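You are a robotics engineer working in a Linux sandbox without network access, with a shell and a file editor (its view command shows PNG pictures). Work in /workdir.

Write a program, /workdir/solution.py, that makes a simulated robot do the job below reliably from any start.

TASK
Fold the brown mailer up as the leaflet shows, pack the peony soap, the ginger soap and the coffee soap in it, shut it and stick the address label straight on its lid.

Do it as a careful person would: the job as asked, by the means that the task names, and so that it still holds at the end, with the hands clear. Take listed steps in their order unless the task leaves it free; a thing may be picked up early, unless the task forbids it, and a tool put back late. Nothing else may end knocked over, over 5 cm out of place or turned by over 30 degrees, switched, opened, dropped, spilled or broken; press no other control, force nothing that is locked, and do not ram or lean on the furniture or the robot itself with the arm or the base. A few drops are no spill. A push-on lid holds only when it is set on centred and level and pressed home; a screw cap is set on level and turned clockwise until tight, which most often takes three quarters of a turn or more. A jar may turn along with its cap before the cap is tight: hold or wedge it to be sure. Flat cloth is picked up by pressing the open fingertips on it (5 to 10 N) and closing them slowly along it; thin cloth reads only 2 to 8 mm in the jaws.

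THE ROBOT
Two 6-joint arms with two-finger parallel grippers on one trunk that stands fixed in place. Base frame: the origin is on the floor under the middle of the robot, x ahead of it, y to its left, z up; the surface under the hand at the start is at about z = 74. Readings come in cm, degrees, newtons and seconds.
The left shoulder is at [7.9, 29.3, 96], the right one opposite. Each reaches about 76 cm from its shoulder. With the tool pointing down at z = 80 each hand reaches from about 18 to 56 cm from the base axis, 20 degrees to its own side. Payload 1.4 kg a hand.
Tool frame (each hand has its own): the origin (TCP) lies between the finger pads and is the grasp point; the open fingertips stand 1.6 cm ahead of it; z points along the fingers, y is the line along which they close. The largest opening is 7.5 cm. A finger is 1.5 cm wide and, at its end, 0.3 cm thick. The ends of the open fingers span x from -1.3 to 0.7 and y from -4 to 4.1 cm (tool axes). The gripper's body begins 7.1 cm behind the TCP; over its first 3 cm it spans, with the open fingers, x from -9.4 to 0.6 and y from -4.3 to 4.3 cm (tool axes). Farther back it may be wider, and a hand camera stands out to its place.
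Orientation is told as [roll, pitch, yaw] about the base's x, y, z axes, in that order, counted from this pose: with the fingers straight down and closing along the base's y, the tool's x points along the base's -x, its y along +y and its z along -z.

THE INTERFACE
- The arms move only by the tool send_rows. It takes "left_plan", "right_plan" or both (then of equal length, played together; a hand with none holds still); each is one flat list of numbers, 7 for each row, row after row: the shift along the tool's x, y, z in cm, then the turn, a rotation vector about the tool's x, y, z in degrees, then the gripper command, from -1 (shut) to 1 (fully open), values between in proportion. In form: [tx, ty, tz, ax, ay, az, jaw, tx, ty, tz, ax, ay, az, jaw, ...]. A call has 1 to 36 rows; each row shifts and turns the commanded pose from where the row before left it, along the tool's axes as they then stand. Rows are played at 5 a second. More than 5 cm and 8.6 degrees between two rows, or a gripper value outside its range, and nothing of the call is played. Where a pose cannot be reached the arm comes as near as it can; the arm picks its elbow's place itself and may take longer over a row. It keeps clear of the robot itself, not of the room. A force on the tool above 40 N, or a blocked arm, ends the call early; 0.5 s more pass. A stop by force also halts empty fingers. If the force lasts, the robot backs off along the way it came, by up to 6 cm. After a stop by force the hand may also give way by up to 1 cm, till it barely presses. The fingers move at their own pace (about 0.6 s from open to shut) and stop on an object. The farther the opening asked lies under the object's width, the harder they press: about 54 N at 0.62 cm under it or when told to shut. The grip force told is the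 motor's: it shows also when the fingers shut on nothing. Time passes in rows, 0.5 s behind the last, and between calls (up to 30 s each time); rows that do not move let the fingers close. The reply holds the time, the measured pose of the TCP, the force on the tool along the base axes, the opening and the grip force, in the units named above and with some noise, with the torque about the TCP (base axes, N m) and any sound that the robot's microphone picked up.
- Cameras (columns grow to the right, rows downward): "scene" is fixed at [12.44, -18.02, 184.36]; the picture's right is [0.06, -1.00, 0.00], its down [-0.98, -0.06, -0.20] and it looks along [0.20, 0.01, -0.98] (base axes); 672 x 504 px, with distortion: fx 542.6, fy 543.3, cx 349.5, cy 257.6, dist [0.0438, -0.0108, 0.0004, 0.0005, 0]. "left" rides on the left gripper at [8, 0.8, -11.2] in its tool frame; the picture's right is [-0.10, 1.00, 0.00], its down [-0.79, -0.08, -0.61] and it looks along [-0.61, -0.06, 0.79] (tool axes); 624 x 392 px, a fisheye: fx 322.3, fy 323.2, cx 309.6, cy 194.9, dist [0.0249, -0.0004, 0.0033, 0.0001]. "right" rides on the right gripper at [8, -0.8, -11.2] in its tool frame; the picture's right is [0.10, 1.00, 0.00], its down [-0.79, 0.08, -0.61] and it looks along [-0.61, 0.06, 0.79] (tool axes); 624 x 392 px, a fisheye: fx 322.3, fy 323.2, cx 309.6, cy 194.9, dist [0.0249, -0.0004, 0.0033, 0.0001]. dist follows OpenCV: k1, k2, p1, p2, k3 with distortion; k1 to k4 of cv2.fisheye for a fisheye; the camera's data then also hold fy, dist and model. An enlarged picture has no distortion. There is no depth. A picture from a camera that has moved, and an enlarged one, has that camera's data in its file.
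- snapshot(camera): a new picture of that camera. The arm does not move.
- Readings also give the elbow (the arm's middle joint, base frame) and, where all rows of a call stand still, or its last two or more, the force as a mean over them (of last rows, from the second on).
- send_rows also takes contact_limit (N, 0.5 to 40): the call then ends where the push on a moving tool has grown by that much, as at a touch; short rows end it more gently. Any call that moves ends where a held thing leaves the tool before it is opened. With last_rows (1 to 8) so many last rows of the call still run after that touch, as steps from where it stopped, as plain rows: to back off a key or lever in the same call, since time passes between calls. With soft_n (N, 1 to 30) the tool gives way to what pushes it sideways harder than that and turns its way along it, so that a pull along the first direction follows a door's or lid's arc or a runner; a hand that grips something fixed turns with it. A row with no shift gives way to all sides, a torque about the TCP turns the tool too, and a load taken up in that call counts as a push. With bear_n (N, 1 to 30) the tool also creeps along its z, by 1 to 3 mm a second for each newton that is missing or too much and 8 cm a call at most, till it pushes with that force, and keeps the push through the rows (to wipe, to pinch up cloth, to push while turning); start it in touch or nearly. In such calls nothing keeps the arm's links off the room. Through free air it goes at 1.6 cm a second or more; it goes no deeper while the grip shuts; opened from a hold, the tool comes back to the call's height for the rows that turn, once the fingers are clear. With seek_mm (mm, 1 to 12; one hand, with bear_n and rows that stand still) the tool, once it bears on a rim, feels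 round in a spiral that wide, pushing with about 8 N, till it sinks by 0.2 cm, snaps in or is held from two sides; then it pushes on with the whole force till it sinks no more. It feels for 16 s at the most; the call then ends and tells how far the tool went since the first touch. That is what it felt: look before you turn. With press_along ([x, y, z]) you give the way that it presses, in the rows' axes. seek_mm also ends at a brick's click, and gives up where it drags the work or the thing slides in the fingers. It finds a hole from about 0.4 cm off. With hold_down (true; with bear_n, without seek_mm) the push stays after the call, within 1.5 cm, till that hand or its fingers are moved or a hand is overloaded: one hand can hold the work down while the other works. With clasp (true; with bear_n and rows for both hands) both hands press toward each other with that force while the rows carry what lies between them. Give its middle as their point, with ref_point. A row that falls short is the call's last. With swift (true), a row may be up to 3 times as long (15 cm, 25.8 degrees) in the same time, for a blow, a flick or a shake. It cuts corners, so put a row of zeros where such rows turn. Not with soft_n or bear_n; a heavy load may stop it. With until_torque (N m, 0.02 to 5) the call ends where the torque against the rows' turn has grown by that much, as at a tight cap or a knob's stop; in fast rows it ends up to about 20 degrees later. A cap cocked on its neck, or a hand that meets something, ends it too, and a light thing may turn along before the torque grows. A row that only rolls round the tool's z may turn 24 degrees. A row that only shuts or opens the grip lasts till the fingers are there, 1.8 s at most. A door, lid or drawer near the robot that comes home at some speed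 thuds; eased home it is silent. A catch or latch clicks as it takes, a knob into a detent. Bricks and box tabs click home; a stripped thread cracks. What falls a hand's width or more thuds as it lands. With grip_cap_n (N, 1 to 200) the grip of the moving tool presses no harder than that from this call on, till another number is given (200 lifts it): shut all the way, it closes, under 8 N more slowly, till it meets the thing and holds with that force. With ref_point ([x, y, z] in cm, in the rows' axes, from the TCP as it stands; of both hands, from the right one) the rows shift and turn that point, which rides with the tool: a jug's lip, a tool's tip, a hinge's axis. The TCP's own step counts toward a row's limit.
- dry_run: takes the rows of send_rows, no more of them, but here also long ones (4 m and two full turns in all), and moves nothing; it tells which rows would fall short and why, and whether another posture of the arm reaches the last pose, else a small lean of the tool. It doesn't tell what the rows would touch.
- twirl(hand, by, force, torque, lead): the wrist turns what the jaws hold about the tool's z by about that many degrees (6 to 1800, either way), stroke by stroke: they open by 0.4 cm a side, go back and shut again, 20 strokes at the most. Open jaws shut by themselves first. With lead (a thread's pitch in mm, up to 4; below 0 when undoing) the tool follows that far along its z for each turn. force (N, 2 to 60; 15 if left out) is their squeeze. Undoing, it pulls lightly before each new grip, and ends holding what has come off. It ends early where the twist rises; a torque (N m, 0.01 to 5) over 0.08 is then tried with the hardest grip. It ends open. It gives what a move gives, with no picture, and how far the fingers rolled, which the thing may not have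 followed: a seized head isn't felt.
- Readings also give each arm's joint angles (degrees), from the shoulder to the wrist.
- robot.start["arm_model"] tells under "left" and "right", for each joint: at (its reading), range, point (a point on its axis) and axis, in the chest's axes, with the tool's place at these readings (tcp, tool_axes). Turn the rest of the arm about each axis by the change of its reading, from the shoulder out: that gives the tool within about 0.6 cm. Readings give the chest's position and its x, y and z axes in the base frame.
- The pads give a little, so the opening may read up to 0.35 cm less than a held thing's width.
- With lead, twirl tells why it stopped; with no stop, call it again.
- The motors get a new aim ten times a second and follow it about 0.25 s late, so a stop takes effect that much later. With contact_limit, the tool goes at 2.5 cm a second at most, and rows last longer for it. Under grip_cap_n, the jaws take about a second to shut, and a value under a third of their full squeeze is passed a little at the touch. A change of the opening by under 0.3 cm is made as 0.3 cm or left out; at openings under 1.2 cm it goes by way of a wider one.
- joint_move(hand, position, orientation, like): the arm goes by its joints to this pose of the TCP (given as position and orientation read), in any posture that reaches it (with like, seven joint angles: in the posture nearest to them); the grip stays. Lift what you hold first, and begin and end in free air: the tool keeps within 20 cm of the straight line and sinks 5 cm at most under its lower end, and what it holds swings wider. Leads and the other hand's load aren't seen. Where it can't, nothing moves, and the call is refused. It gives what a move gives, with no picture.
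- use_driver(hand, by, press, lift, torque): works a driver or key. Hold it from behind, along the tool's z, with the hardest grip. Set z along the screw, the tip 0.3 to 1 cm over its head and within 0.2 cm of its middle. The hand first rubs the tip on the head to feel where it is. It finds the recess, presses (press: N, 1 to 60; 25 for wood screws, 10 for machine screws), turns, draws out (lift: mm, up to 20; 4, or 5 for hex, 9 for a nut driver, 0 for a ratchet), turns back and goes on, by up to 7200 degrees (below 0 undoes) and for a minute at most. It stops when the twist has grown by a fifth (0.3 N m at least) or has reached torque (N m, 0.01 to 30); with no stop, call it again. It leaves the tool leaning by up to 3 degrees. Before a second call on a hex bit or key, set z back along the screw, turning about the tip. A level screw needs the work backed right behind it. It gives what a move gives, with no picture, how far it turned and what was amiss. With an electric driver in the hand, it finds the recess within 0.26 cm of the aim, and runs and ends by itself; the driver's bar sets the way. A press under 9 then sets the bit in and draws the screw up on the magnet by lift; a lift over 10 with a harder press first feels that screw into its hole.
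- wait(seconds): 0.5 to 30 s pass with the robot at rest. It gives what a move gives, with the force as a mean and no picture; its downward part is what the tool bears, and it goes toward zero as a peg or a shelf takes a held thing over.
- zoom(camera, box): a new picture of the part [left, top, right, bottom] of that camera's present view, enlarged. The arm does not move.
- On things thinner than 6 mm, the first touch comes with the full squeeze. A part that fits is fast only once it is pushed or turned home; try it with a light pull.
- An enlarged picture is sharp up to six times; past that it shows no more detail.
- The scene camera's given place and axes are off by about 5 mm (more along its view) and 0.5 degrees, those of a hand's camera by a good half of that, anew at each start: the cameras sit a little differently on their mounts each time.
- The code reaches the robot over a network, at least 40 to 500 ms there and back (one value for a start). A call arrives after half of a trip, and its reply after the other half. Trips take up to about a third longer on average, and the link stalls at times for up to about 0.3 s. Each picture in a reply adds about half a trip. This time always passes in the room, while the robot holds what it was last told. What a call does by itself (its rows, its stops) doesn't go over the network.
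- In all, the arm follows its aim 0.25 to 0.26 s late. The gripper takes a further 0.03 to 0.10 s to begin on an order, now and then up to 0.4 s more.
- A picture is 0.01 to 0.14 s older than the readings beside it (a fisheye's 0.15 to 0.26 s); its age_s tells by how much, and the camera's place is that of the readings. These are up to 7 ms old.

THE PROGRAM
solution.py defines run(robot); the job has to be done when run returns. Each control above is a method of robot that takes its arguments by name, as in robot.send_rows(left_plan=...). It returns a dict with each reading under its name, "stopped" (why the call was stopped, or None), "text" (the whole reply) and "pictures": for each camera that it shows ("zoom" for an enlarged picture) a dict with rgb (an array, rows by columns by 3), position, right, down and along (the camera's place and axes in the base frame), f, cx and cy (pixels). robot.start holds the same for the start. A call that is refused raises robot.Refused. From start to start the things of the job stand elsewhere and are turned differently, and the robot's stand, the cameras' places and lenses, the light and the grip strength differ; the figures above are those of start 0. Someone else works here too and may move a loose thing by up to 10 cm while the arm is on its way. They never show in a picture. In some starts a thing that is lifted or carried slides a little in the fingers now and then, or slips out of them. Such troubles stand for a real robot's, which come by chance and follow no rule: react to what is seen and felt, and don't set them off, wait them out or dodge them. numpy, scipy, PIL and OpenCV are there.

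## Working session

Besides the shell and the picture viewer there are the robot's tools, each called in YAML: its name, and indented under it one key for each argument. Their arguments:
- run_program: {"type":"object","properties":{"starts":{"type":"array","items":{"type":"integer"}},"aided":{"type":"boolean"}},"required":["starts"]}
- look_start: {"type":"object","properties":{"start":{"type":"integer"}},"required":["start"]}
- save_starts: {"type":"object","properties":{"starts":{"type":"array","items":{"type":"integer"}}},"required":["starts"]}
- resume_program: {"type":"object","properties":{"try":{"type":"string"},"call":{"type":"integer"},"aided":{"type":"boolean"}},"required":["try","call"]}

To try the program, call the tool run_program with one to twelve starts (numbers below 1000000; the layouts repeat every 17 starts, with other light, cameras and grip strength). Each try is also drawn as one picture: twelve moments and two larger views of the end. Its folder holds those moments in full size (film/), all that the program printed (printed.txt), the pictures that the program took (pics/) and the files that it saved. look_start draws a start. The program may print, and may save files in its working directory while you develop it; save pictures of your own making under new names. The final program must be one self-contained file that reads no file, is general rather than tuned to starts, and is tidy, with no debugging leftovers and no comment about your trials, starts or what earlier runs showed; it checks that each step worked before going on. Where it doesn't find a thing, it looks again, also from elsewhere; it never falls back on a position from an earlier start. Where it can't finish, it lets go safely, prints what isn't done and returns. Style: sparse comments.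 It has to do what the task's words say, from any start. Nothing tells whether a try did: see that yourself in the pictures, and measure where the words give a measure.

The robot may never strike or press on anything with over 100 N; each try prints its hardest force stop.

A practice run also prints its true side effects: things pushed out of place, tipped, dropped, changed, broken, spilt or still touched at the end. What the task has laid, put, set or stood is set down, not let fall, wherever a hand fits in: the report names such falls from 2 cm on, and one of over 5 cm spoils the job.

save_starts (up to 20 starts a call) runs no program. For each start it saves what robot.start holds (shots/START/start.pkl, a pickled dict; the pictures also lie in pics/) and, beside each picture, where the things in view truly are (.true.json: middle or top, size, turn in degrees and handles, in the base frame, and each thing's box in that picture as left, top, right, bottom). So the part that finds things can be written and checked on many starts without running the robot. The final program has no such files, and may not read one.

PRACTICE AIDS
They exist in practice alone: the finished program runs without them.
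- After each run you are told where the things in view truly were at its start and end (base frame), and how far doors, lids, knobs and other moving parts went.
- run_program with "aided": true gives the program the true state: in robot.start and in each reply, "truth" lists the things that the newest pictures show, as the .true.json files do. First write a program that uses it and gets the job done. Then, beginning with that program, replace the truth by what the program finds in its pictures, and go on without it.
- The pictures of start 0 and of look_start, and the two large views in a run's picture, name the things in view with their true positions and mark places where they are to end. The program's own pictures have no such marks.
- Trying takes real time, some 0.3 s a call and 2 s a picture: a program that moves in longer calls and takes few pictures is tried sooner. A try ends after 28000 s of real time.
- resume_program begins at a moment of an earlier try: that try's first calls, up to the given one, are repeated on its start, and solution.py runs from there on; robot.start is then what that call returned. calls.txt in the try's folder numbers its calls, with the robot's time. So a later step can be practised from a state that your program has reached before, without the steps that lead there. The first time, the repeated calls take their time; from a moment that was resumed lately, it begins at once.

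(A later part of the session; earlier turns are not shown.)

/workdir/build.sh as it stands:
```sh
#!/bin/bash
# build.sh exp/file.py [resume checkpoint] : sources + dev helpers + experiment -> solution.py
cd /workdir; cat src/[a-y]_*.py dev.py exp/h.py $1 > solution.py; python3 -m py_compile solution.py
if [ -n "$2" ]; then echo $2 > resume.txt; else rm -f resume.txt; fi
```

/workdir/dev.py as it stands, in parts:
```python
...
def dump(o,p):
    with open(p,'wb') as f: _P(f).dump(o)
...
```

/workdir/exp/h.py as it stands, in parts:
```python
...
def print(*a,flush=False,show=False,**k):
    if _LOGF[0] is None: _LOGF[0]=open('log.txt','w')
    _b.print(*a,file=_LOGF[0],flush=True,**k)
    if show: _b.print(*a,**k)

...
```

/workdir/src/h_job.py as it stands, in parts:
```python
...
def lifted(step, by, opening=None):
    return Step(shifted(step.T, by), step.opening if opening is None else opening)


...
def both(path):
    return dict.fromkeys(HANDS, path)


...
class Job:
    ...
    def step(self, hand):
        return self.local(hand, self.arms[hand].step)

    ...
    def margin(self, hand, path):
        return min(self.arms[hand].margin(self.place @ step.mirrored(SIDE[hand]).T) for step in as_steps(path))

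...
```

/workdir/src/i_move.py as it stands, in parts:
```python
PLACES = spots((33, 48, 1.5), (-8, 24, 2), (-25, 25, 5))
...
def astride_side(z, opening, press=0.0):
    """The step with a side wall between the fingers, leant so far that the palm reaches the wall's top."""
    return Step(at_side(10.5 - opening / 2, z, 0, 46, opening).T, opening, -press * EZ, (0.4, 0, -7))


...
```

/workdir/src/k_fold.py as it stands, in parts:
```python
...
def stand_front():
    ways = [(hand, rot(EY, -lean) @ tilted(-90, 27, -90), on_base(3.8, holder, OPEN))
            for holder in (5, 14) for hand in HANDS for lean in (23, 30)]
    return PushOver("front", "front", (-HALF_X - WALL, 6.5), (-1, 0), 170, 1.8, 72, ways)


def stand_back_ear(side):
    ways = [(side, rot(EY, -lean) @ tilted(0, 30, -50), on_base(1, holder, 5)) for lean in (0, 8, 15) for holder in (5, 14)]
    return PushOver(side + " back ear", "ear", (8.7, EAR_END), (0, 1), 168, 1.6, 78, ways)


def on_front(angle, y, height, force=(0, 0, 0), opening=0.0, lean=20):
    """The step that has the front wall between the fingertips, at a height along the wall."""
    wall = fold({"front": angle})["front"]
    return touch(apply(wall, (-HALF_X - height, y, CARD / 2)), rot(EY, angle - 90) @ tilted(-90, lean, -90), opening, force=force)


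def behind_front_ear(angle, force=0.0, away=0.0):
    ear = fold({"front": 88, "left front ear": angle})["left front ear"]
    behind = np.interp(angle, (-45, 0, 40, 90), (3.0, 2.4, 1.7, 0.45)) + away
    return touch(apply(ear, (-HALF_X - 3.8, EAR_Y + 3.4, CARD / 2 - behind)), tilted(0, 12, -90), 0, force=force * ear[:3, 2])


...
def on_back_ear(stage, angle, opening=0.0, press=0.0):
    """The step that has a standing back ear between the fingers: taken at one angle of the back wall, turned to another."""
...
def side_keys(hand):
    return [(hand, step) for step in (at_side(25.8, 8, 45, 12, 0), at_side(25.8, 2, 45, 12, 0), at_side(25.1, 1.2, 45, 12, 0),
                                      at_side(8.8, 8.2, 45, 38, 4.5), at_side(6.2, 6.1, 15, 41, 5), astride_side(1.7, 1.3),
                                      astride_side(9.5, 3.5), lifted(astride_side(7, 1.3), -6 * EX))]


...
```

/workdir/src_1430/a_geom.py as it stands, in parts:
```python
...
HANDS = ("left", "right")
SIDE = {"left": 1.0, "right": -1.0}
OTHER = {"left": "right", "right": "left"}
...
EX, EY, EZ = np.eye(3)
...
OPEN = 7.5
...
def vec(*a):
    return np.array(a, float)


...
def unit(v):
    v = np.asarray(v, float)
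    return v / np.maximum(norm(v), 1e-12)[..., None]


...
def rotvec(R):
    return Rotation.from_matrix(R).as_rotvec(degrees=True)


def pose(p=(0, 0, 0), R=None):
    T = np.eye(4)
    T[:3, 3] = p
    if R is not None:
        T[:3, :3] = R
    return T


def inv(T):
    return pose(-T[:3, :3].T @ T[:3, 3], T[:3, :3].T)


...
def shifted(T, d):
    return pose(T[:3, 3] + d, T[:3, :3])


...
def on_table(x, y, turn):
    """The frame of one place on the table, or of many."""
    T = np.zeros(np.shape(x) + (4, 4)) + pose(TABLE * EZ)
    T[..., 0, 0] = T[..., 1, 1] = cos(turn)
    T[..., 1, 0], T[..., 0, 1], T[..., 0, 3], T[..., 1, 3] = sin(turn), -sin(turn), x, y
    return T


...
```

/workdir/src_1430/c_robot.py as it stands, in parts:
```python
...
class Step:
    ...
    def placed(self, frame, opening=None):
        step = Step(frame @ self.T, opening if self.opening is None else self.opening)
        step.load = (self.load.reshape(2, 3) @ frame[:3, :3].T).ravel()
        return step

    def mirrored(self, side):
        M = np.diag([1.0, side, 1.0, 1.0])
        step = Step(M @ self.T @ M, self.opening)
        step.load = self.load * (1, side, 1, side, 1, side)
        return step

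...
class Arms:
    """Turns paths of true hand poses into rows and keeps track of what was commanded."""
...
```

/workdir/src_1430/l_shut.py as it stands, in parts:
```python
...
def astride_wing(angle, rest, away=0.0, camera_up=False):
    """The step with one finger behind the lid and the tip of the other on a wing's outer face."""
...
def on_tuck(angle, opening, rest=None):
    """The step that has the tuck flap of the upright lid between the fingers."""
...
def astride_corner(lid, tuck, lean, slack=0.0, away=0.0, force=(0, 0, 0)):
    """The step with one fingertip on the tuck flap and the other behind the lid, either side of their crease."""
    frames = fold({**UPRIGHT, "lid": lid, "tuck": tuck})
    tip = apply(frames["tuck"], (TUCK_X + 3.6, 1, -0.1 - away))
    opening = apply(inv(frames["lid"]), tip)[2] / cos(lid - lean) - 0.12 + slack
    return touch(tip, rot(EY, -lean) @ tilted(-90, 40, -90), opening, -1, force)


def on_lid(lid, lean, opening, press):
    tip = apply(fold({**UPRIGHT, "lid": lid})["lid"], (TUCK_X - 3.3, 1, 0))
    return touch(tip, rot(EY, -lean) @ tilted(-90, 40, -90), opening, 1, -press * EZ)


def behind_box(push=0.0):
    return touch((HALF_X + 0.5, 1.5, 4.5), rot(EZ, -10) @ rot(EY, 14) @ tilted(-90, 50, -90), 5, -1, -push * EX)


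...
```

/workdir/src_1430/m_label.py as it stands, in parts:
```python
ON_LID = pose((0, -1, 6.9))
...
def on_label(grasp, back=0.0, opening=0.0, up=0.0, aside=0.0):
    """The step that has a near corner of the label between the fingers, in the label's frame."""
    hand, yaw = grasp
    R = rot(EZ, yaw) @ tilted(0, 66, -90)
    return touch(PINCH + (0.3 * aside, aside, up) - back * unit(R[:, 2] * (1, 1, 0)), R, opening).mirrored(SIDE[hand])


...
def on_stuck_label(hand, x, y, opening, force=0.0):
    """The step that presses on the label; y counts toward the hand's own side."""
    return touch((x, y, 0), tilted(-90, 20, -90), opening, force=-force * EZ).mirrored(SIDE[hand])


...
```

```bash
cd /workdir && cat src/c_robot.py
```

```text
class Kinematics:
    """Closed-form inverse kinematics of one arm, from the robot's own arm model."""

    def __init__(self, model, chest):
        keep = [0, 1, 3, 4, 5, 6]
        self.q0 = np.array(model["at"])[keep]
        self.range = np.array(model["range"])[keep]
        self.point = np.array(model["point"])[keep] + chest
        self.axis = unit(np.array(model["axis"])[keep])
        u, _, v = np.linalg.svd(np.array(model["tool_axes"]).T)
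        self.tool0 = pose(np.array(model["tcp"]) + chest, u @ v)
        p, a = self.point, self.axis
        wrist = p[4] + a[4] * ((p[5] - p[4]) @ a[4])
        self.wrist_in_tool = apply(inv(self.tool0), wrist)
        self.shoulder = vec(norm((p[1] - p[0])[:2]), p[1][2])
        self.length = norm(np.cross(np.diff([p[1], p[2], p[3], wrist], axis=0), a[1]))
        probe = vec(0, 20, 90, 40, 90, 0)
        self.zero = self.angles(self.tool(probe))[0]
        self.sign = np.sign(wrap(self.angles(self.tool(probe + 1))[0] - self.zero))
        self.zero -= self.sign * probe

    def frames(self, q):
        T, out = np.eye(4), []
        for p, a, d in zip(self.point, self.axis, q - self.q0):
            T = T @ turn_about(p, a, d)
            out.append(T)
        return np.array(out)

    def tool(self, q):
        return self.frames(q)[-1] @ self.tool0

    def joints(self, q):
        """A point on each joint's axis, the axes, and the tool's pose."""
        F = self.frames(q)
        R = F[:, :3, :3]
        return dot(R, self.point[:, None]) + F[:, :3, 3], dot(R, self.axis[:, None]), F[-1] @ self.tool0

    def angles(self, T):
        """The angles between the links for one or many tool poses, and the reach that is left."""
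        x, y, z = (T[..., :3, k] for k in range(3))
        w = T[..., :3, :3] @ self.wrist_in_tool + T[..., :3, 3] - self.point[0] * (1, 1, 0)
        radial = unit(w * (1, 1, 0))
        lateral = radial @ ((0, 1, 0), (-1, 0, 0), (0, 0, 0))
        slope = atan2(z[..., 2], dot(z, radial))
        a, b, c = self.length
        out, up = dot(w, radial) - c * cos(slope) - self.shoulder[0], w[..., 2] - c * sin(slope) - self.shoulder[1]
        span = np.hypot(out, up)
        upper, lower = (np.degrees(np.arccos(np.clip((u * u + span * span - v * v) / (2 * u * span), -1, 1)))
                        for u, v in ((a, b), (b, a)))
        line = atan2(up, out)
        across = sin(slope)[..., None] * radial - cos(slope)[..., None] * EZ
        return np.stack([atan2(w[..., 1], w[..., 0]), line + upper, -upper - lower, slope - line + lower,
                         np.degrees(np.arcsin(dot(z, lateral))), atan2(dot(across, y), dot(across, x))], -1), a + b - span

    def solve(self, T):
        angles, slack = self.angles(T)
        middle = self.range.mean(axis=1)
        return middle + wrap(self.sign * (angles - self.zero) - middle), slack

    def margin(self, T, offsets=0.0):
        """Degrees to the nearest joint limit; below zero the pose is out of reach."""
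        q, slack = self.solve(T)
        q = q - offsets
        return np.minimum(np.minimum(q - self.range[:, 0], self.range[:, 1] - q).min(axis=-1), 10 * (slack - 0.5))


def read_pose(reply, hand):
    R = Rotation.from_euler("xyz", reply[hand + "_orientation"], degrees=True).as_matrix()
    return pose(reply[hand + "_position"], R @ TOOL_DOWN)


def screw(axis, point, origin):
    """Twist about origin of a one-degree turn about each given line."""
    axis = np.atleast_2d(axis)
    return np.hstack([np.radians(np.cross(axis, origin - point)), axis]).T


def slide(direction):
    direction = np.atleast_2d(direction)
    return np.hstack([direction, 0 * direction]).T


class Step:
    """A pose of the hand, its opening, and the force and torque (N cm) that it is to exert at a point of it."""

    def __init__(self, T, opening=None, force=(0, 0, 0), point=(0.3, 0, 1.6), torque=(0, 0, 0)):
        self.T, self.opening = T, opening
        self.load = np.r_[force, np.cross(T[:3, :3] @ point, force) + torque].astype(float)

    def placed(self, frame, opening=None):
        step = Step(frame @ self.T, opening if self.opening is None else self.opening)
        step.load = (self.load.reshape(2, 3) @ frame[:3, :3].T).ravel()
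        return step

    def mirrored(self, side):
        M = np.diag([1.0, side, 1.0, 1.0])
        step = Step(M @ self.T @ M, self.opening)
        step.load = self.load * (1, side, 1, side, 1, side)
        return step

    def toward(self, other, s):
        step = Step(blend(self.T, other.T, s), self.opening + s * (other.opening - self.opening))
        step.load = self.load + s * (other.load - self.load)
        return step


def as_steps(path):
    return [g if isinstance(g, Step) else Step(g) for g in (path if isinstance(path, list) else [path])]


class Arm:
    """One arm: where it truly is, given its readings, and what to command to get it somewhere."""

    LAG = vec(0.32, 1.1, 0.87, 0.75, 0.6, 0.63)
    BIAS = vec(0, -0.13, -0.2, -0.1, 0, 0)
    STIFFNESS = vec(140, 140, 140, 17.5, 17.5, 17.5)
    PLAY = vec(0.22, 0.08, 0.06, 0.0, 0.08, 0.1)
    # Joint offsets, sag, link lengths, base shift, tool shift, passing error, camera mount.
    SPREAD = np.r_[1.3, 2.0, 2.5, 2.5, 2.0, 3.0, [0.7] * 3, [0.2] * 3, [0.5] * 3, [0.1] * 3,
                   [0.07] * 3, [0.15] * 3, [0.17] * 3, [0.2] * 3]
    PASSING, MOUNT = slice(18, 24), slice(24, 30)

    def __init__(self, name, start):
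        self.name = name
        self.kin = Kinematics(start["arm_model"][name], np.array(start["chest position"]))
        self.error = np.zeros(len(self.SPREAD))
        self.aim = self.read = read_pose(start, name)
        self.eye = inv(self.read) @ Camera(start["pictures"][name]).T
        self.q = self.want = self.kin.solve(self.read)[0]
        self.way = np.zeros(6)
        self.trim = np.zeros((2, 6))
        self.step = Step(self.read, OPEN)
        self.width = OPEN
        self.adrift = False

    def model(self, q, way, with_slopes=False):
        e = self.error
        points, axes, T = self.kin.joints(q)
        load = np.cross(apply(T, (-3, 0, -10)) - points[1:4], -EZ) @ axes[1] / 30
        points, axes, T = self.kin.joints(q + e[:6] + np.r_[0, e[6:9] * load, 0, 0] - self.PLAY * way)
        shifts = slide(np.vstack([unit(np.diff(points[1:5], axis=0)), np.eye(3), T[:3, :3].T]))
        true = nudged(T, shifts @ e[9:18] + e[self.PASSING])
        if not with_slopes:
            return true
        turns = screw(axes, points, T[:3, 3])
        return true, np.hstack([turns, turns[:, 1:4] * load, shifts, np.eye(6)])

    def camera_pose(self, q):
        """The hand camera's true pose, and how its twist depends on the arm's errors."""
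        T, slopes = self.model(q, self.push(), True)
        C = T @ nudged(self.eye, self.error[self.MOUNT])
        carry = np.hstack([slide(np.eye(3)), screw(np.eye(3), T[:3, 3], C[:3, 3])])
        return C, np.hstack([carry @ slopes, np.kron(np.eye(2), T[:3, :3])])

    def push(self):
        return np.tanh((self.kin.solve(self.aim)[0] - self.q) / 0.3)

    @property
    def goal(self):
        return self.step.T

    @property
    def at(self):
        return self.model(self.q, self.push())

    def update(self, reply):
        self.read = read_pose(reply, self.name)
        self.q = self.kin.solve(self.read)[0]
        self.width = reply[self.name + "_width"]

    def reading_for(self, T, way):
        guess = T
        for _ in range(3):
            q = self.kin.solve(guess)[0]
            guess = guess @ inv(self.model(q, way)) @ T
        return guess

    def margin(self, T):
        return self.kin.margin(T, self.error[:6]) if T.ndim > 2 else self.kin.margin(self.reading_for(T, 0.0))

    def rows(self, steps):
        """Commanded poses for steps; each joint is led by what its friction and its load hold it back."""
        out, want, way = [], self.want, self.way
        for step in steps:
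            q = self.kin.solve(self.reading_for(step.T, 0.0))[0]
            loaded = q + step.load @ self.jacobian(q) / self.STIFFNESS
            way = np.clip(way + (loaded - want) / 0.15, -1, 1)
            self.trim = self.trim * np.exp(-np.abs(loaded - want) / 6)
            want = loaded
            led = np.clip(loaded + self.lead(q, way), *(self.kin.range + (0.3, -0.3)).T)
            out.append((self.kin.tool(led), step, want, way))
        return out

    def jacobian(self, q):
        points, axes, T = self.kin.joints(q)
        return np.hstack([np.cross(axes, T[:3, 3] - points), axes]).T

    def exerted(self, point=(0.3, 0, 1.6)):
        """The force at a point of the hand that best explains how far the joints are held back."""
        J = self.jacobian(self.q)
        J = J[:3] + np.cross(J[3:].T, self.read[:3, :3] @ point).T
        behind = self.kin.solve(self.aim)[0] - self.q - self.BIAS - 0.7 * self.LAG * self.way
        return np.linalg.lstsq((J / self.STIFFNESS / self.LAG).T, behind / self.LAG, rcond=None)[0]

    def lead(self, q, way):
        points, axes, T = self.kin.joints(q)
        lever = np.abs(np.cross(apply(T, (-3, 0, -10)) - points, EZ) @ axes[1])
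        lag = self.LAG + self.PLAY + (0, 0.033 * (lever[1] - 35), 0, 0.02 * lever[3], 0, 0)
        return way * (lag + np.where(way > 0, *self.trim)) + self.BIAS

    def miss(self):
        tips = [apply(T, [(0, 4, 1.6), (0, -4, 1.6)]) for T in (self.goal, self.at)]
        return norm(tips[0] - tips[1]).max()

    def correct(self):
        """Adds to each joint's lead what it fell short by in free air, or turns a joint round that went well past."""
        short = self.kin.solve(self.reading_for(self.goal, 0.0))[0] - (self.q - self.PLAY * self.push())
        self.way = self.way.copy()
        for j, size in enumerate((0.2, 0.2, 0.25, 0.4, 0.4, 0.8)):
            if abs(self.way[j]) > 0.99 and self.way[j] * short[j] > 0:
                self.trim[int(short[j] < 0), j] += 0.8 * abs(short[j])
            elif abs(short[j]) > size:
                self.way[j] = np.sign(short[j])
                self.trim[int(short[j] < 0), j] = -0.15
        self.trim = np.clip(self.trim, -0.8, 0.8)

    def let_be(self):
        self.aim, self.want, self.way = self.read, self.q, np.zeros(6)
        self.step = Step(self.at, self.step.opening)


class Arms:
    """Turns paths of true hand poses into rows and keeps track of what was commanded."""

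    def __init__(self, robot):
        self.robot = robot
        self.reply = robot.start
        self.arm = {h: Arm(h, robot.start) for h in HANDS}
        self.sounds = ""

    def __getitem__(self, hand):
        return self.arm[hand]

    def note(self, reply):
        self.reply = reply
        self.sounds += " ".join(line for line in reply["text"].splitlines() if line.startswith("heard"))
        for arm in self.arm.values():
            arm.update(reply)

    def play(self, steps, **options):
        """Plays steps for one or both hands. Returns False where the call ended early."""
        rows = {h: self[h].rows(s) for h, s in steps.items()}
        fine, last = [], {h: self[h].aim for h in rows}
        for row in zip(*rows.values()):
            far = np.max([gap(last[h], r[0]) for h, r in zip(rows, row)], axis=0)
            n = int(max(1, np.ceil(far[0] / 4.9), np.ceil(far[1] / 8.5)))
            fine += [{h: (blend(last[h], r[0], (i + 1) / n), *r[1:]) for h, r in zip(rows, row)} for i in range(n)]
            last = {h: r[0] for h, r in zip(rows, row)}
        for first in range(0, len(fine), 36):
            part, plans = fine[first:first + 36], {}
            for h in rows:
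                aims = [self[h].aim] + [row[h][0] for row in part]
                plans[h + "_plan"] = []
                for before, after, row in zip(aims, aims[1:], part):
                    change = inv(before) @ after
                    jaw = np.clip(2 * row[h][1].opening / OPEN - 1, -1, 1)
                    plans[h + "_plan"] += [round(float(x), 4) for x in (*change[:3, 3], *rotvec(change[:3, :3]), jaw)]
            reply = self.robot.send_rows(**plans, **options)
            ended = re.search(r"(?:as far as the arm can:|stopped in) row (\d+)", reply["text"])
            for h, row in part[min(int(ended.group(1)), len(part)) - 1 if ended else -1].items():
                self[h].aim, self[h].step, self[h].want, self[h].way = row
            self.note(reply)
            if "now the measured one" in reply["text"]:
                idle = {h: self[h].step for h in HANDS if h not in rows}
                for hand, arm in self.arm.items():
                    load = norm(arm.step.load[:3])
                    arm.let_be()
                    arm.adrift |= load > 2
                    if load > 18 or hand in rows and "left the tool" not in reply["text"]:
                        self.anchor(hand)
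                if "left the tool" in reply["text"]:
                    left = fine[first + min(int(ended.group(1)), len(part)) - 1:]
                    return self.play({h: [idle[h] if h in idle else row[h][1] for row in left] for h in HANDS}, **options)
                if idle:
                    self.play({h: [step] * 2 for h, step in idle.items()})
            for hand in re.findall(r"(left|right) hand out of reach", reply["text"]):
                self.anchor(hand)
            if ended or reply["stopped"]:
                return False
        return True

    def anchor(self, hand):
        """Makes the commanded pose known again after the arm has fallen short of it or sprung back from a stop."""
        self[hand].let_be()
        position, orientation, joints = (self.reply[f"{hand}_{name}"] for name in ("position", "orientation", "joint angles"))
        try:
            self.note(self.robot.joint_move(hand=hand, position=position, orientation=orientation, like=joints))
            self[hand].adrift = False
        except self.robot.Refused:
            pass

    def move(self, paths, frame=np.eye(4), speed=20.0, spin=40.0, rest=0, **options):
        """Moves hands in step through lists of steps or plain poses, given in a frame."""
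        paths = {h: as_steps(p) for h, p in paths.items()}
        last = {h: self[h].step for h in paths}
        steps = {h: [] for h in paths}
        for k in range(max(map(len, paths.values()))):
            goals = {h: p[min(k, len(p) - 1)].placed(frame, last[h].opening) for h, p in paths.items()}
            far = np.max([gap(last[h].T, goals[h].T) for h in paths], axis=0)
            n = int(max(1, np.ceil(5 * far[0] / speed - 0.05), np.ceil(5 * far[1] / spin - 0.05)))
            for h in paths:
                steps[h] += [last[h].toward(goals[h], (i + 1) / n) for i in range(n)]
            last = goals
        return self.play({h: s + s[-1:] * rest for h, s in steps.items()}, **options)

    def settle(self, *hands, within=0.3):
        for _ in range(2):
            off = [h for h in hands if self[h].miss() > within]
            if not off:
                break
            for h in off:
                self[h].correct()
            self.play({h: [self[h].step] * 2 for h in off})

    def grip(self, openings, **options):
        steps = {h: self[h].step.placed(np.eye(4)) for h in openings}
        for h, opening in openings.items():
            steps[h].opening = opening
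        self.play({h: [step] for h, step in steps.items()}, **options)

    def wait(self, seconds):
        self.note(self.robot.wait(seconds=seconds))
```

```bash
cd /workdir && cat src/l_shut.py src/m_label.py; sed -n 1,24p exp/h.py; grep -ho "the arm would meet [a-z' ]*" runs/08[3-9]*/log.txt | sort | uniq -c;  grep -l "would meet the other" runs/08[3-9]*/log.txt
```

```text
UPRIGHT = {"back": 90}
TUCKED = 60
LID_VIEW = touch((1, 15, 18), tilted(-85, 31, -88), OPEN)


def on_wing(angle, opening, torque=0.0, force=0.0):
    """The step that has a wing of the upright lid between the fingers."""
    crease = apply(fold(UPRIGHT)["lid"], (18.4, WING_Y, CARD / 2))
    T = turn_about(crease, EZ, angle) @ touch(crease + 2.2 * EY + 0.5 * EZ, tilted(-90, 55, -90)).T
    return Step(T, opening, force * EX, apply(inv(T), crease), torque * EZ)


def astride_wing(angle, rest, away=0.0, camera_up=False):
    """The step with one finger behind the lid and the tip of the other on a wing's outer face."""
    wing = fold({**UPRIGHT, "left wing": angle})["left wing"]
    tip = apply(wing, (19.8 - 0.8 * camera_up, WING_Y + 3.4, -0.1 - away))
    opening = HALF_X + CARD / 2 + np.interp(angle, (118, 150), (1.4, -0.1)) - tip[0] - 0.12
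    push = wing[:3, 2] * (0, 1, 0) * resistance("wing", angle, rest) / 3.6
    return touch(tip, tilted(90, 54, -90) if camera_up else tilted(-90, 62, -90), max(0.0, opening), 1 if camera_up else -1, push)


TURNING = touch((1, 19, 16), tilted(0, 52, -90), 4)


def holding(job, hand, force=(0, 0, 0)):
    """The step in which a hand stays shut where it is and exerts a force."""
    return Step(job.step(hand).T, 0, force)


def fold_wing(job, hand, camera_up):
    """Turns a wing in by a pinch, then squeezes it flat on the lid, which the other hand holds."""
    job.move({hand: [backed(on_wing(0, 3.5), 5), on_wing(0, 3.5)]}, speed=10, rest=1)
    job.arms.settle(hand)
    job.arms.grip({hand: 0})
    rest = set_by(122)
    turn = [(a, resistance("wing", a, 0)) for a in sweep(0, 132, 7)]
    turn += [(a, resistance("wing", a, rest)) for a in sweep(122, rest, 8)]
    job.move({hand: [on_wing(a, 0, torque, torque / 19.5) for a, torque in turn],
              OTHER[hand]: [holding(job, OTHER[hand], (-torque / 19.5, 0, -8)) for _, torque in turn]})
    S(job, 'turned')
    free, start = on_wing(rest, 3.0), astride_wing(rest, rest, 0.8, camera_up)
    job.move({hand: [free, free, backed(free, 6)]}, speed=12)
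    job.move({hand: [TURNING] * camera_up + [lifted(start, 3 * EY + 3 * EZ)]}, rest=1)
    job.move({hand: start}, speed=10, rest=1)
    job.arms.settle(hand)
    S(job, 'start', HANDS, -1)
    arc = [astride_wing(a, rest, 0, camera_up) for a in sweep(rest, 178, 7)]
    job.move({hand: arc, OTHER[hand]: [holding(job, OTHER[hand], step.load[:3] - 8 * EZ) for step in arc]}, rest=2)
    S(job, 'swept', HANDS, -1)


def fold_wings(job):
    """Bends both wings right over, so that they stay square to the lid. The right hand goes on holding the lid, clear of the tuck flap."""
    job.travel(both(backed(on_wing(0, 3.5), 6)), height=15)
    across = lifted(astride_wing(178, 178), 1.8 * EY, 3.5)
    job.move({"right": across}, speed=10, rest=1)
    job.arms.settle("right")
    job.arms.grip({"right": 0})
    fold_wing(job, "left", False)
    job.move({"left": holding(job, "left"), "right": [holding(job, "right"), across]})
    fold_wing(job, "right", True)
    job.move({"right": holding(job, "right", -8 * EZ), "left": off_wing(False)}, speed=12)
    job.track.expect({"left wing": 102, "right wing": 172}, 2)


def off_wing(camera_up):
    clear = astride_wing(88, 92, 1.0, camera_up)
    path = [astride_wing(a, 92, 0, camera_up) for a in sweep(170, 90, 10)] + [clear, lifted(clear, 3 * EY + 2 * EZ)]
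    return path + [TURNING] * camera_up + [touch((3, 14, 19), tilted(-90, 48, -90), 5)]


def on_tuck(angle, opening, rest=None):
    """The step that has the tuck flap of the upright lid between the fingers."""
    crease = apply(fold(UPRIGHT)["lid"], (TUCK_X, 0.5, CARD / 2))
    T = turn_about(crease, -EY, angle) @ touch(crease + 1.8 * EZ, tilted(-90, 42, -90)).T
    if rest is None:
        return Step(T, opening)
    torque = resistance("tuck", angle, rest)
    return Step(T, opening, (0, 0, -4), apply(inv(T), crease), -torque * EY)


def start_tuck(job, hand):
    """Bends the tuck flap forward by a pinch, as far as the wrist goes."""
    turns = [a for a in sweep(0, 80, 2) if job.margin(hand, on_tuck(a, 0)) > 15]
    start = on_tuck(0, 5)
    job.travel({hand: lifted(start, 12 * EY + EZ)}, height=18)
    job.move({hand: start}, speed=12, rest=1)
    job.arms.settle(hand)
    job.arms.grip({hand: 0})
    job.move({hand: [on_tuck(a, 0, 0) for a in (0, *sweep(0, turns[-1], 6))]}, rest=1)
    S(job, 'turned', [hand])
    rest = set_by(turns[-1] - 4)
    free = on_tuck(rest, 3.5)
    job.move({hand: [on_tuck(a, 0, rest) for a in sweep(turns[-1], rest, 8)] + [free, free, backed(free, 7.5)]}, speed=12)
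    job.track.expect({"tuck": rest, "lid": 0}, 5)


def astride_corner(lid, tuck, lean, slack=0.0, away=0.0, force=(0, 0, 0)):
    """The step with one fingertip on the tuck flap and the other behind the lid, either side of their crease."""
    frames = fold({**UPRIGHT, "lid": lid, "tuck": tuck})
    tip = apply(frames["tuck"], (TUCK_X + 3.6, 1, -0.1 - away))
    opening = apply(inv(frames["lid"]), tip)[2] / cos(lid - lean) - 0.12 + slack
    return touch(tip, rot(EY, -lean) @ tilted(-90, 40, -90), opening, -1, force)


def on_lid(lid, lean, opening, press):
    tip = apply(fold({**UPRIGHT, "lid": lid})["lid"], (TUCK_X - 3.3, 1, 0))
    return touch(tip, rot(EY, -lean) @ tilted(-90, 40, -90), opening, 1, -press * EZ)


def behind_box(push=0.0):
    return touch((HALF_X + 0.5, 1.5, 4.5), rot(EZ, -10) @ rot(EY, 14) @ tilted(-90, 50, -90), 5, -1, -push * EX)


def take_corner(job, hand):
    """Squeezes the tuck flap in, with the other finger behind the lid. Returns whether it is bent far enough."""
    job.move({hand: lifted(astride_corner(0, 40, 5, 2.5, 1.4), 3 * EZ + 6 * EY, OPEN)}, speed=12, rest=2)
    job.glance(hand, moved=(0.8, 2.5), shapes=[{"tuck": a} for a in np.arange(10, 80, 3)])
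    rest, lid, bent = job.angles["tuck"], job.angles["lid"], 116
    start = astride_corner(lid, rest, 5, 2.5, 1.4)
    job.move({hand: [lifted(start, 2 * EZ + 2 * EY), start]}, speed=10, rest=1)
    job.arms.settle(hand)
    S(job, 'start', [hand], -1)
    for part in np.array_split(sweep(rest, bent, 5), 3):
        arc = [astride_corner(lid + t / 30, t, np.interp(t, (rest, 100), (5, -12)), np.interp(t, (95, bent), (2, 0)),
                              force=vec(-cos(min(t, 90)), 0, -sin(t)) * resistance("tuck", t, rest) / 4.2) for t in part]
        job.move({hand: arc, OTHER[hand]: [holding(job, OTHER[hand], (-step.load[0], 0, -4)) for step in arc]}, rest=1)
        S(job, f't{part[-1]:.0f}', HANDS, -1)
    job.glance(hand, shapes=[{"tuck": a} for a in np.arange(40, 135, 3)])
    return job.angles["tuck"] > 100


def lower_lid(job, hand):
    """Brings the tuck flap down inside the front wall, with the other hand behind the box, and presses the lid home."""
    def lowered(a):
        radial, ahead = vec(-sin(a + 18), 0, cos(a + 18)), vec(-cos(a + 18), 0, -sin(a + 18))
        force = np.interp(a, (4, 15), (1, 2.3)) * ahead - np.interp(a, (22, 50), (7, 6)) * radial
        return astride_corner(a, 116, max(-12, a - 34), np.interp(a, (15, 30), (0, -0.3)), force=force)

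    other = OTHER[hand]
    job.move({other: off_wing(True)}, speed=14)
    S(job, 'corner', [hand], -1)
    job.move({hand: [lowered(a) for a in sweep(6, 28, 4)]})
    job.move({other: [touch((8.5, 15, 14), tilted(-90, 50, -90), 5, -1), lifted(behind_box(), vec(2, 6, 2)), lifted(behind_box(), EX), behind_box()]}, speed=15, rest=1)
    S(job, 'stop', [other])
    for part in (sweep(28, 44, 4), sweep(48, 56, 4), sweep(60, 66, 4)):
        arc = [lowered(a) for a in part]
        job.move({hand: arc, other: [behind_box(max(0, step.load[0] - 1)) for step in arc]})
        S(job, f'low{part[-1]:.0f}', HANDS, -1)
    job.move({hand: [on_lid(70, 25, 5.4, 4), on_lid(72, 15, 6.8, 5)], other: [behind_box(), lifted(behind_box(), 1.5 * EX)]}, rest=1)
    S(job, 'opened', [hand], 1)
    job.move({other: lifted(behind_box(), vec(1, 10, 10))}, speed=15)
    press_home(job, hand, 76, 12)


def press_home(job, hand, start, press):
    job.move({hand: [on_lid(a, 12, 7.2, 7) for a in sweep(start, 90, 4)] + [on_lid(92, 12, 7.2, press)]}, speed=8, rest=2)
    S(job, 'pressed', [hand], 1)
    job.move({hand: [on_lid(90, 12, 7.2, 3), lifted(on_lid(90, 12, 7.2, 0), 7 * EZ)]}, speed=10)


def sight_lid(job):
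    """Measures how far down the lid is."""
    job.travel(both(LID_VIEW), height=13)
    job.track.expect({"lid": 91, "tuck": 88, "left wing": 102, "right wing": 102}, 1)
    job.track.may_have_moved(1.5, 4)
    tucked = [{"lid": a, "tuck": np.interp(a, (TUCKED, 91), (106, 88))} for a in np.arange(91, TUCKED, -3)]
    job.look(*HANDS, shapes=tucked + [{"lid": a, "tuck": tuck} for a in np.arange(0, TUCKED, 4) for tuck in (30, 45, 60)])


class Shut(Task):
    """Folds the wings and the tuck flap and shuts the lid."""

    shape, trouble, tries = BOX, "the lid is not shut", 3

    def keys(self, way):
        wings = [backed(on_wing(0, 3.5), 6), on_wing(0, 0), on_wing(125, 0), astride_wing(178, 60)]
        right = [behind_box(), astride_wing(60, 60, 0.8, True), astride_wing(178, 60, 0, True)]
        tuck = [on_tuck(0, 0), on_tuck(80, 0), astride_corner(0, 39, 5), astride_corner(4, 116, -12), astride_corner(66, 116, 32)]
        return [(h, step) for h in HANDS for step in wings] + [("left", step) for step in tuck] + [("right", step) for step in right]

    def done(self, job):
        return job.shut

    def attempt(self, job, way):
        if job.angles["lid"] > TUCKED:
            job.travel({"left": lifted(on_lid(job.angles["lid"], 12, 7.2, 0), 2 * EZ)})
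            press_home(job, "left", job.angles["lid"], 20)
        elif job.angles["left wing"] < 80:
            oversee(job)
            fold_wings(job)
            start_tuck(job, "left")
            ckpt(job, [], 'tuck')
            if not any(take_corner(job, "left") for _ in range(3)):
                raise Failed("the tuck flap would not bend")
            ckpt(job, [], 'corner')
            lower_lid(job, "left")
        sight_lid(job)
        job.shut = job.angles["lid"] > 86


ON_LID = pose((0, -1, 6.9))
PINCH = vec(-1.9, 2.3, 0)
SHUT = {**BOX, "lid": 90, "tuck": 90, "left wing": 90, "right wing": 90}
LABEL_GRASPS = [("left", yaw) for yaw in range(2, 43, 5)] + [("right", yaw) for yaw in (32, 38, 45)]


def on_label(grasp, back=0.0, opening=0.0, up=0.0, aside=0.0):
    """The step that has a near corner of the label between the fingers, in the label's frame."""
    hand, yaw = grasp
    R = rot(EZ, yaw) @ tilted(0, 66, -90)
    return touch(PINCH + (0.3 * aside, aside, up) - back * unit(R[:, 2] * (1, 1, 0)), R, opening).mirrored(SIDE[hand])


def off_label(grasp):
    return on_label(grasp, 5, 3.8, 10, 2)


def on_stuck_label(hand, x, y, opening, force=0.0):
    """The step that presses on the label; y counts toward the hand's own side."""
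    return touch((x, y, 0), tilted(-90, 20, -90), opening, force=-force * EZ).mirrored(SIDE[hand])


def label_grasp(job):
    """The grasp that reaches the feeder best; the left hand is preferred, as its side of the feeder is free."""
    def merit(grasp):
        steps = [off_label(grasp), on_label(grasp, 6, 3.8, 4), on_label(grasp), on_label(grasp, 1, 0, 9)]
        reach = job.reach(grasp[0], [step.placed(job.label) for step in steps])
        return min(reach, EASY if grasp[0] == "left" else 1) - 0.03 * abs(grasp[1] - 32)

    return max(LABEL_GRASPS, key=merit)


def search_label(job):
    """Looks for the label on its feeder, from one place after another."""
    job.rest("left")
    for step in SURVEY:
        job.arms.move({"right": step.mirrored(-1)}, rest=3)
        label, fit = sight_label(job.picture("right"), LABEL_SPOTS)
        if fit > 0.33:
            job.label, job.room.feeder = label, feeder_block(label)
            return
    raise Failed("the label is neither on its feeder nor on the lid")


def light_on(view, label):
    return np.nanmedian(view.values(view.light, apply(label, spots((-2.2, 0.8, 1), (-3.5, 3.5, 1), (0, 0, 1)))))


def take_label(job, grasp):
    """Peels the label off its feeder. Returns False where it is to be tried anew."""
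    hand = grasp[0]
    job.arms.move({OTHER[hand]: touch((34, -52, 100), tilted(20, 30, 0), OPEN) if hand == "left" else REST})
    job.arms.move({hand: [off_label(grasp), on_label(grasp, 6, 3.8, 4)]}, job.label, rest=3)
    for back, up, spread in ((3.5, 1.4, vec(2, 2, 0.5, 1.5, 1.5, 8)), (3, -0.2, vec(1, 1, 0.5, 1.5, 1.5, 3))):
        view = job.picture(hand)
        T, share = fit_label(view, job.label, spread)
        S(job, f'label {grasp} {twist_between(job.label, T)} {share:.2f}', [])
        if share < 0.6:
            job.arms.move({hand: off_label(grasp)}, job.label)
            search_label(job)
            return False
        job.label = T
        job.arms.move({hand: on_label(grasp, back, 3.8, up)}, job.label, speed=7, rest=2)
        job.arms.settle(hand)
    job.arms.move({hand: on_label(grasp, 0, 3.8, -0.2)}, job.label, speed=6, rest=1)
    job.arms.grip({hand: 0})
    S(job, 'pinched', [hand])
    job.arms.move({hand: [on_label(grasp, back, 0, up) for back, up in ((0, 1), (0.3, 2.5), (1, 5))]}, job.label, speed=4)
    job.arms.move({hand: on_label(grasp, 1, 0, 9)}, job.label, speed=8, rest=2)
    darker = light_on(view, job.label) - light_on(job.picture(hand), job.label)
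    S(job, f'darker {darker:.2f}', [])
    return not darker < 0.5


def view_lid(job, hand):
    job.arms.move({hand: lifted(on_stuck_label(hand, 1, 9, OPEN), 9 * EZ)}, job.place @ ON_LID, rest=2)
    job.track.may_have_moved(0.3, 1)
    job.look(hand)
    return job.views[0]


def turn_in_fingers(job, grasp, view):
    """How far the drooping label has turned in the fingers."""
    hand, yaw = grasp
    flat = job.arms[hand].at @ inv(on_label(grasp).T)
    guesses = [Step(turn_about(PINCH, rot(EZ, yaw) @ EX, 31) @ turn_about(PINCH, EZ, turn)) for turn in (0, -14, 14, -28, 28)]
    fits = [fit_label(view, flat @ guess.mirrored(SIDE[hand]).T, vec(1, 1, 1, 5, 5, 8)) for guess in guesses]
    label, share = max(fits, key=lambda fit: fit[1])
    R = (inv(flat) @ label)[:3, :3]
    turn = atan2(R[1, 0] - R[0, 1], R[0, 0] + R[1, 1])
    S(job, f'in fingers {turn:.1f} {share:.2f} {truth_of(tru(job)).get("address label")}', [])
    return turn if share > 0.55 and abs(turn) > 3 else 0.0


def stick_label(job, grasp):
    """Lays the label on the lid, far end first, and holds it down while the finger under it comes out."""
    hand, other = grasp[0], OTHER[grasp[0]]
    job.arms.move({hand: on_label(grasp, -1, 0, 9)}, job.place @ ON_LID, speed=15)
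    turn = turn_in_fingers(job, grasp, view_lid(job, other))
    ckpt(job, [], 'held')
    lid = job.place @ ON_LID
    frame = lid @ turn_about(np.zeros(3), EZ, -turn)
    arc = [on_label(grasp, -0.8 * (8.3 - np.sqrt(8.3 ** 2 - min(up, 4.3) ** 2)), 0, up) for up in (5.5, 4, 2.5, 1.5, 0.7)]
    job.arms.move({hand: arc[0]}, frame, speed=8, rest=1)
    job.arms.settle(hand)
    job.arms.move({hand: arc}, frame, speed=3, rest=2)
    press = on_stuck_label(other, 0.3, 2.5, 3.2, 6)
    job.arms.move({other: [lifted(press, 3 * EZ), lifted(press, 0.7 * EZ)]}, lid, speed=8, rest=1)
    job.arms.move({other: [lifted(press, 0), press]}, lid, rest=2)
    job.arms.move({hand: [on_label(grasp, back, 1.4, 1.3) for back in (0, 0, 0, 4)]}, frame, speed=3, rest=1)
    job.arms.move({hand: [on_label(grasp, 7, 1.4, 6), on_label(grasp, 8, OPEN, 12, 8)]}, frame, speed=14)
    dabs = [lifted(press, EZ)]
    for y in (3.4, 0.8, -1.4, -3.4):
        dab = on_stuck_label(other, 0, y, 3.8, 6)
        dabs += [lifted(dab, 1.3 * EZ), lifted(dab, 0), dab, dab, lifted(dab, 0), lifted(dab, 1.3 * EZ)]
    job.arms.move({other: dabs + [lifted(dabs[-1], 4 * EZ)]}, lid, speed=6)


class Label(Task):
    shape, trouble = SHUT, "the label is not on the lid"

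    def keys(self, grasp):
        hand, other = grasp[0], OTHER[grasp[0]]
        keys = [(hand, on_label(grasp, 0, 0, up)) for up in (1.5, 9)] + [(other, on_stuck_label(other, 0, y, 3.8)) for y in (-3.4, 3.4)]
        return [(h, step.placed(ON_LID).mirrored(SIDE[h])) for h, step in keys] + list(both(beside_box(2)).items())

    def way(self, job, spot):
        return label_grasp(job)

    def ease(self, job, where):
        grasp = label_grasp(job)
        self.ways = [grasp]
        steps = on_label(grasp, 0, 3), on_label(grasp, 3, 3, 1.4)
        hand = np.vstack([apply(job.label @ step.T, hand_points(grasp[0], 3)) for step in steps])
        seen_from_box = np.array([apply(inv(T), hand) for T in on_table(*where.T)])
        return np.minimum(super().ease(job, where), 8 * box_blocks(np.eye(4))[0].distance(seen_from_box).min(axis=1) + 2)

    def done(self, job):
        return job.labelled

    def attempt(self, job, grasp):
        if take_label(job, grasp):
            stick_label(job, grasp)
            label, share = fit_label(view_lid(job, OTHER[grasp[0]]), job.place @ ON_LID, vec(2, 2, 0.1, 0.5, 0.5, 8))
            S(job, f'stuck {spot_of(inv(job.place) @ label)} {share:.2f}', [])
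            job.labelled = share > 0.4
            if job.labelled and abs(heading(inv(job.place) @ label)) > 5:
                print("The label is not straight.")

import builtins as _b
_LOGF=[None]
def print(*a,flush=False,show=False,**k):
    if _LOGF[0] is None: _LOGF[0]=open('log.txt','w')
    _b.print(*a,file=_LOGF[0],flush=True,**k)
    if show: _b.print(*a,**k)

class Counted:
    def __init__(s,r,n=0): s.r=r;s.n=n;s.start=r.start;s.Refused=r.Refused;s.truth=r.start.get('truth');s.known={}
    def __getattr__(s,k):
        def f(**kw):
            s.n+=1;rep=getattr(s.r,k)(**kw)
            if 'truth' in rep: s.truth=rep['truth']
            return rep
        return f
def tru(J): return {'truth':J.robot.truth}
def ckpt(J,tasks,task):
    r=J.robot;J.robot=J.arms.robot=None;J.arms.reply={k:v for k,v in J.arms.reply.items() if k!='pictures'};J.ncalls=r.n
    views=J.__dict__.pop('views',None)
    dump((J.__dict__,[(t.tries,t.mapped) for t in tasks]),f'ck_{r.n}.pkl');J.robot=J.arms.robot=r;J.views=views
    np.save(f'ck_{r.n}.npy',key_of(J.arms.reply))
    print(f'== call {r.n} t{J.arms.reply["time"]:.0f}',task if isinstance(task,str) else ('ok' if task.done(J) else 'NOT DONE'),flush=True)
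def key_of(r): return np.r_[r['time']/30,r['left_joint angles'],r['right_joint angles']]
     18 the arm would meet the other arm
     10 the arm would meet the robot's body
runs/086_start3/log.txt
runs/089_start14/log.txt
```

```bash
cd /workdir && cat > exp/probe_arms.py <<'E'
def run(robot):
    rng=np.random.default_rng(int(abs(robot.start['left_position'][0])*100))
    arms=Arms(robot);out=[]
    pairs=[]
    for t in [stand_front(),stand_back_ear('left'),stand_back_ear('right')]:
        for way in t.ways:
            for st in [lifted(t.step(way,20),4*EZ)]+[t.step(way,a) for a in (20,60,90,130,t.angle)]:
                pairs.append((0,{way[0]:st,OTHER[way[0]]:way[2]}))
    for h in HANDS:
        for st in [lifted(behind_front_ear(-45),7*EZ)]+[behind_front_ear(a) for a in (-45,60,120,172)]:
            pairs.append((1,{h:st,OTHER[h]:on_front(88,5.5,4.3)}))
    for h,st in side_keys('left'):
        pairs.append((2,{'left':st,'right':on_back_ear(('right',58,87,3),87)}))
        pairs.append((2,{'right':st,'left':astride_side(2.6,0)}))
    for a in (0,29,58):
        pairs.append((2,both(on_back_ear(('right',a,87,3),a))))
    for st in (on_tuck(0,0),on_tuck(80,0),astride_corner(0,39,5),astride_corner(4,116,-12)):
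        pairs.append((3,{'left':st,'right':astride_wing(178,60,0,True)}))
    for st in (astride_corner(28,116,-6),astride_corner(66,116,32),on_lid(72,15,6.8,5)):
        pairs.append((3,{'left':st,'right':behind_box()}))
    for yaw in (2,17,32,42):
        pairs.append((3,{'left':on_label(('left',yaw),0,0,.7).placed(ON_LID),'right':on_stuck_label('left',.3,2.5,3.2).placed(pose((0,1,6.9)))}))
    n=0
    while n<330:
        g=rng.choice(4,p=(.45,.25,.15,.15));ps=[p for k,p in pairs if k==g];p=ps[rng.integers(len(ps))]
        F=on_table(*PLACES[rng.integers(len(PLACES))])
        mover=rng.choice(HANDS);d=unit(vec(rng.normal()*.5,1,rng.normal()*.3))
        T={h:[shifted(F@p[h].mirrored(SIDE[h]).T,SIDE[h]*d*s*(h==mover)) for s in np.arange(8,-9,-.7)] for h in HANDS}
        ok=np.minimum(*[arms[h].kin.margin(np.array(T[h])) for h in HANDS])>3
        k=len(ok) if ok.all() else ok.argmin()
        if k<12: continue
        n+=1;plans={}
        for h in HANDS:
            aims=[arms[h].read]+T[h][:k];plans[h+'_plan']=[]
            for a,b in zip(aims,aims[1:]):
                c=inv(a)@b;plans[h+'_plan']+=[round(float(x),4) for x in (*c[:3,3],*rotvec(c[:3,:3]),2*p[h].opening/OPEN-1)]
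        try: text=robot.dry_run(**plans)['text']
        except robot.Refused as e: text='REFUSED '+str(e)
        out.append((g,{h:np.array(T[h][:k]) for h in HANDS},{h:p[h].opening for h in HANDS},text))
        if n<4: print(text[:600],show=True)
    pickle.dump(out,open('probe.pkl','wb'))
E
./build.sh exp/probe_arms.py
```

```text
(no output)
```

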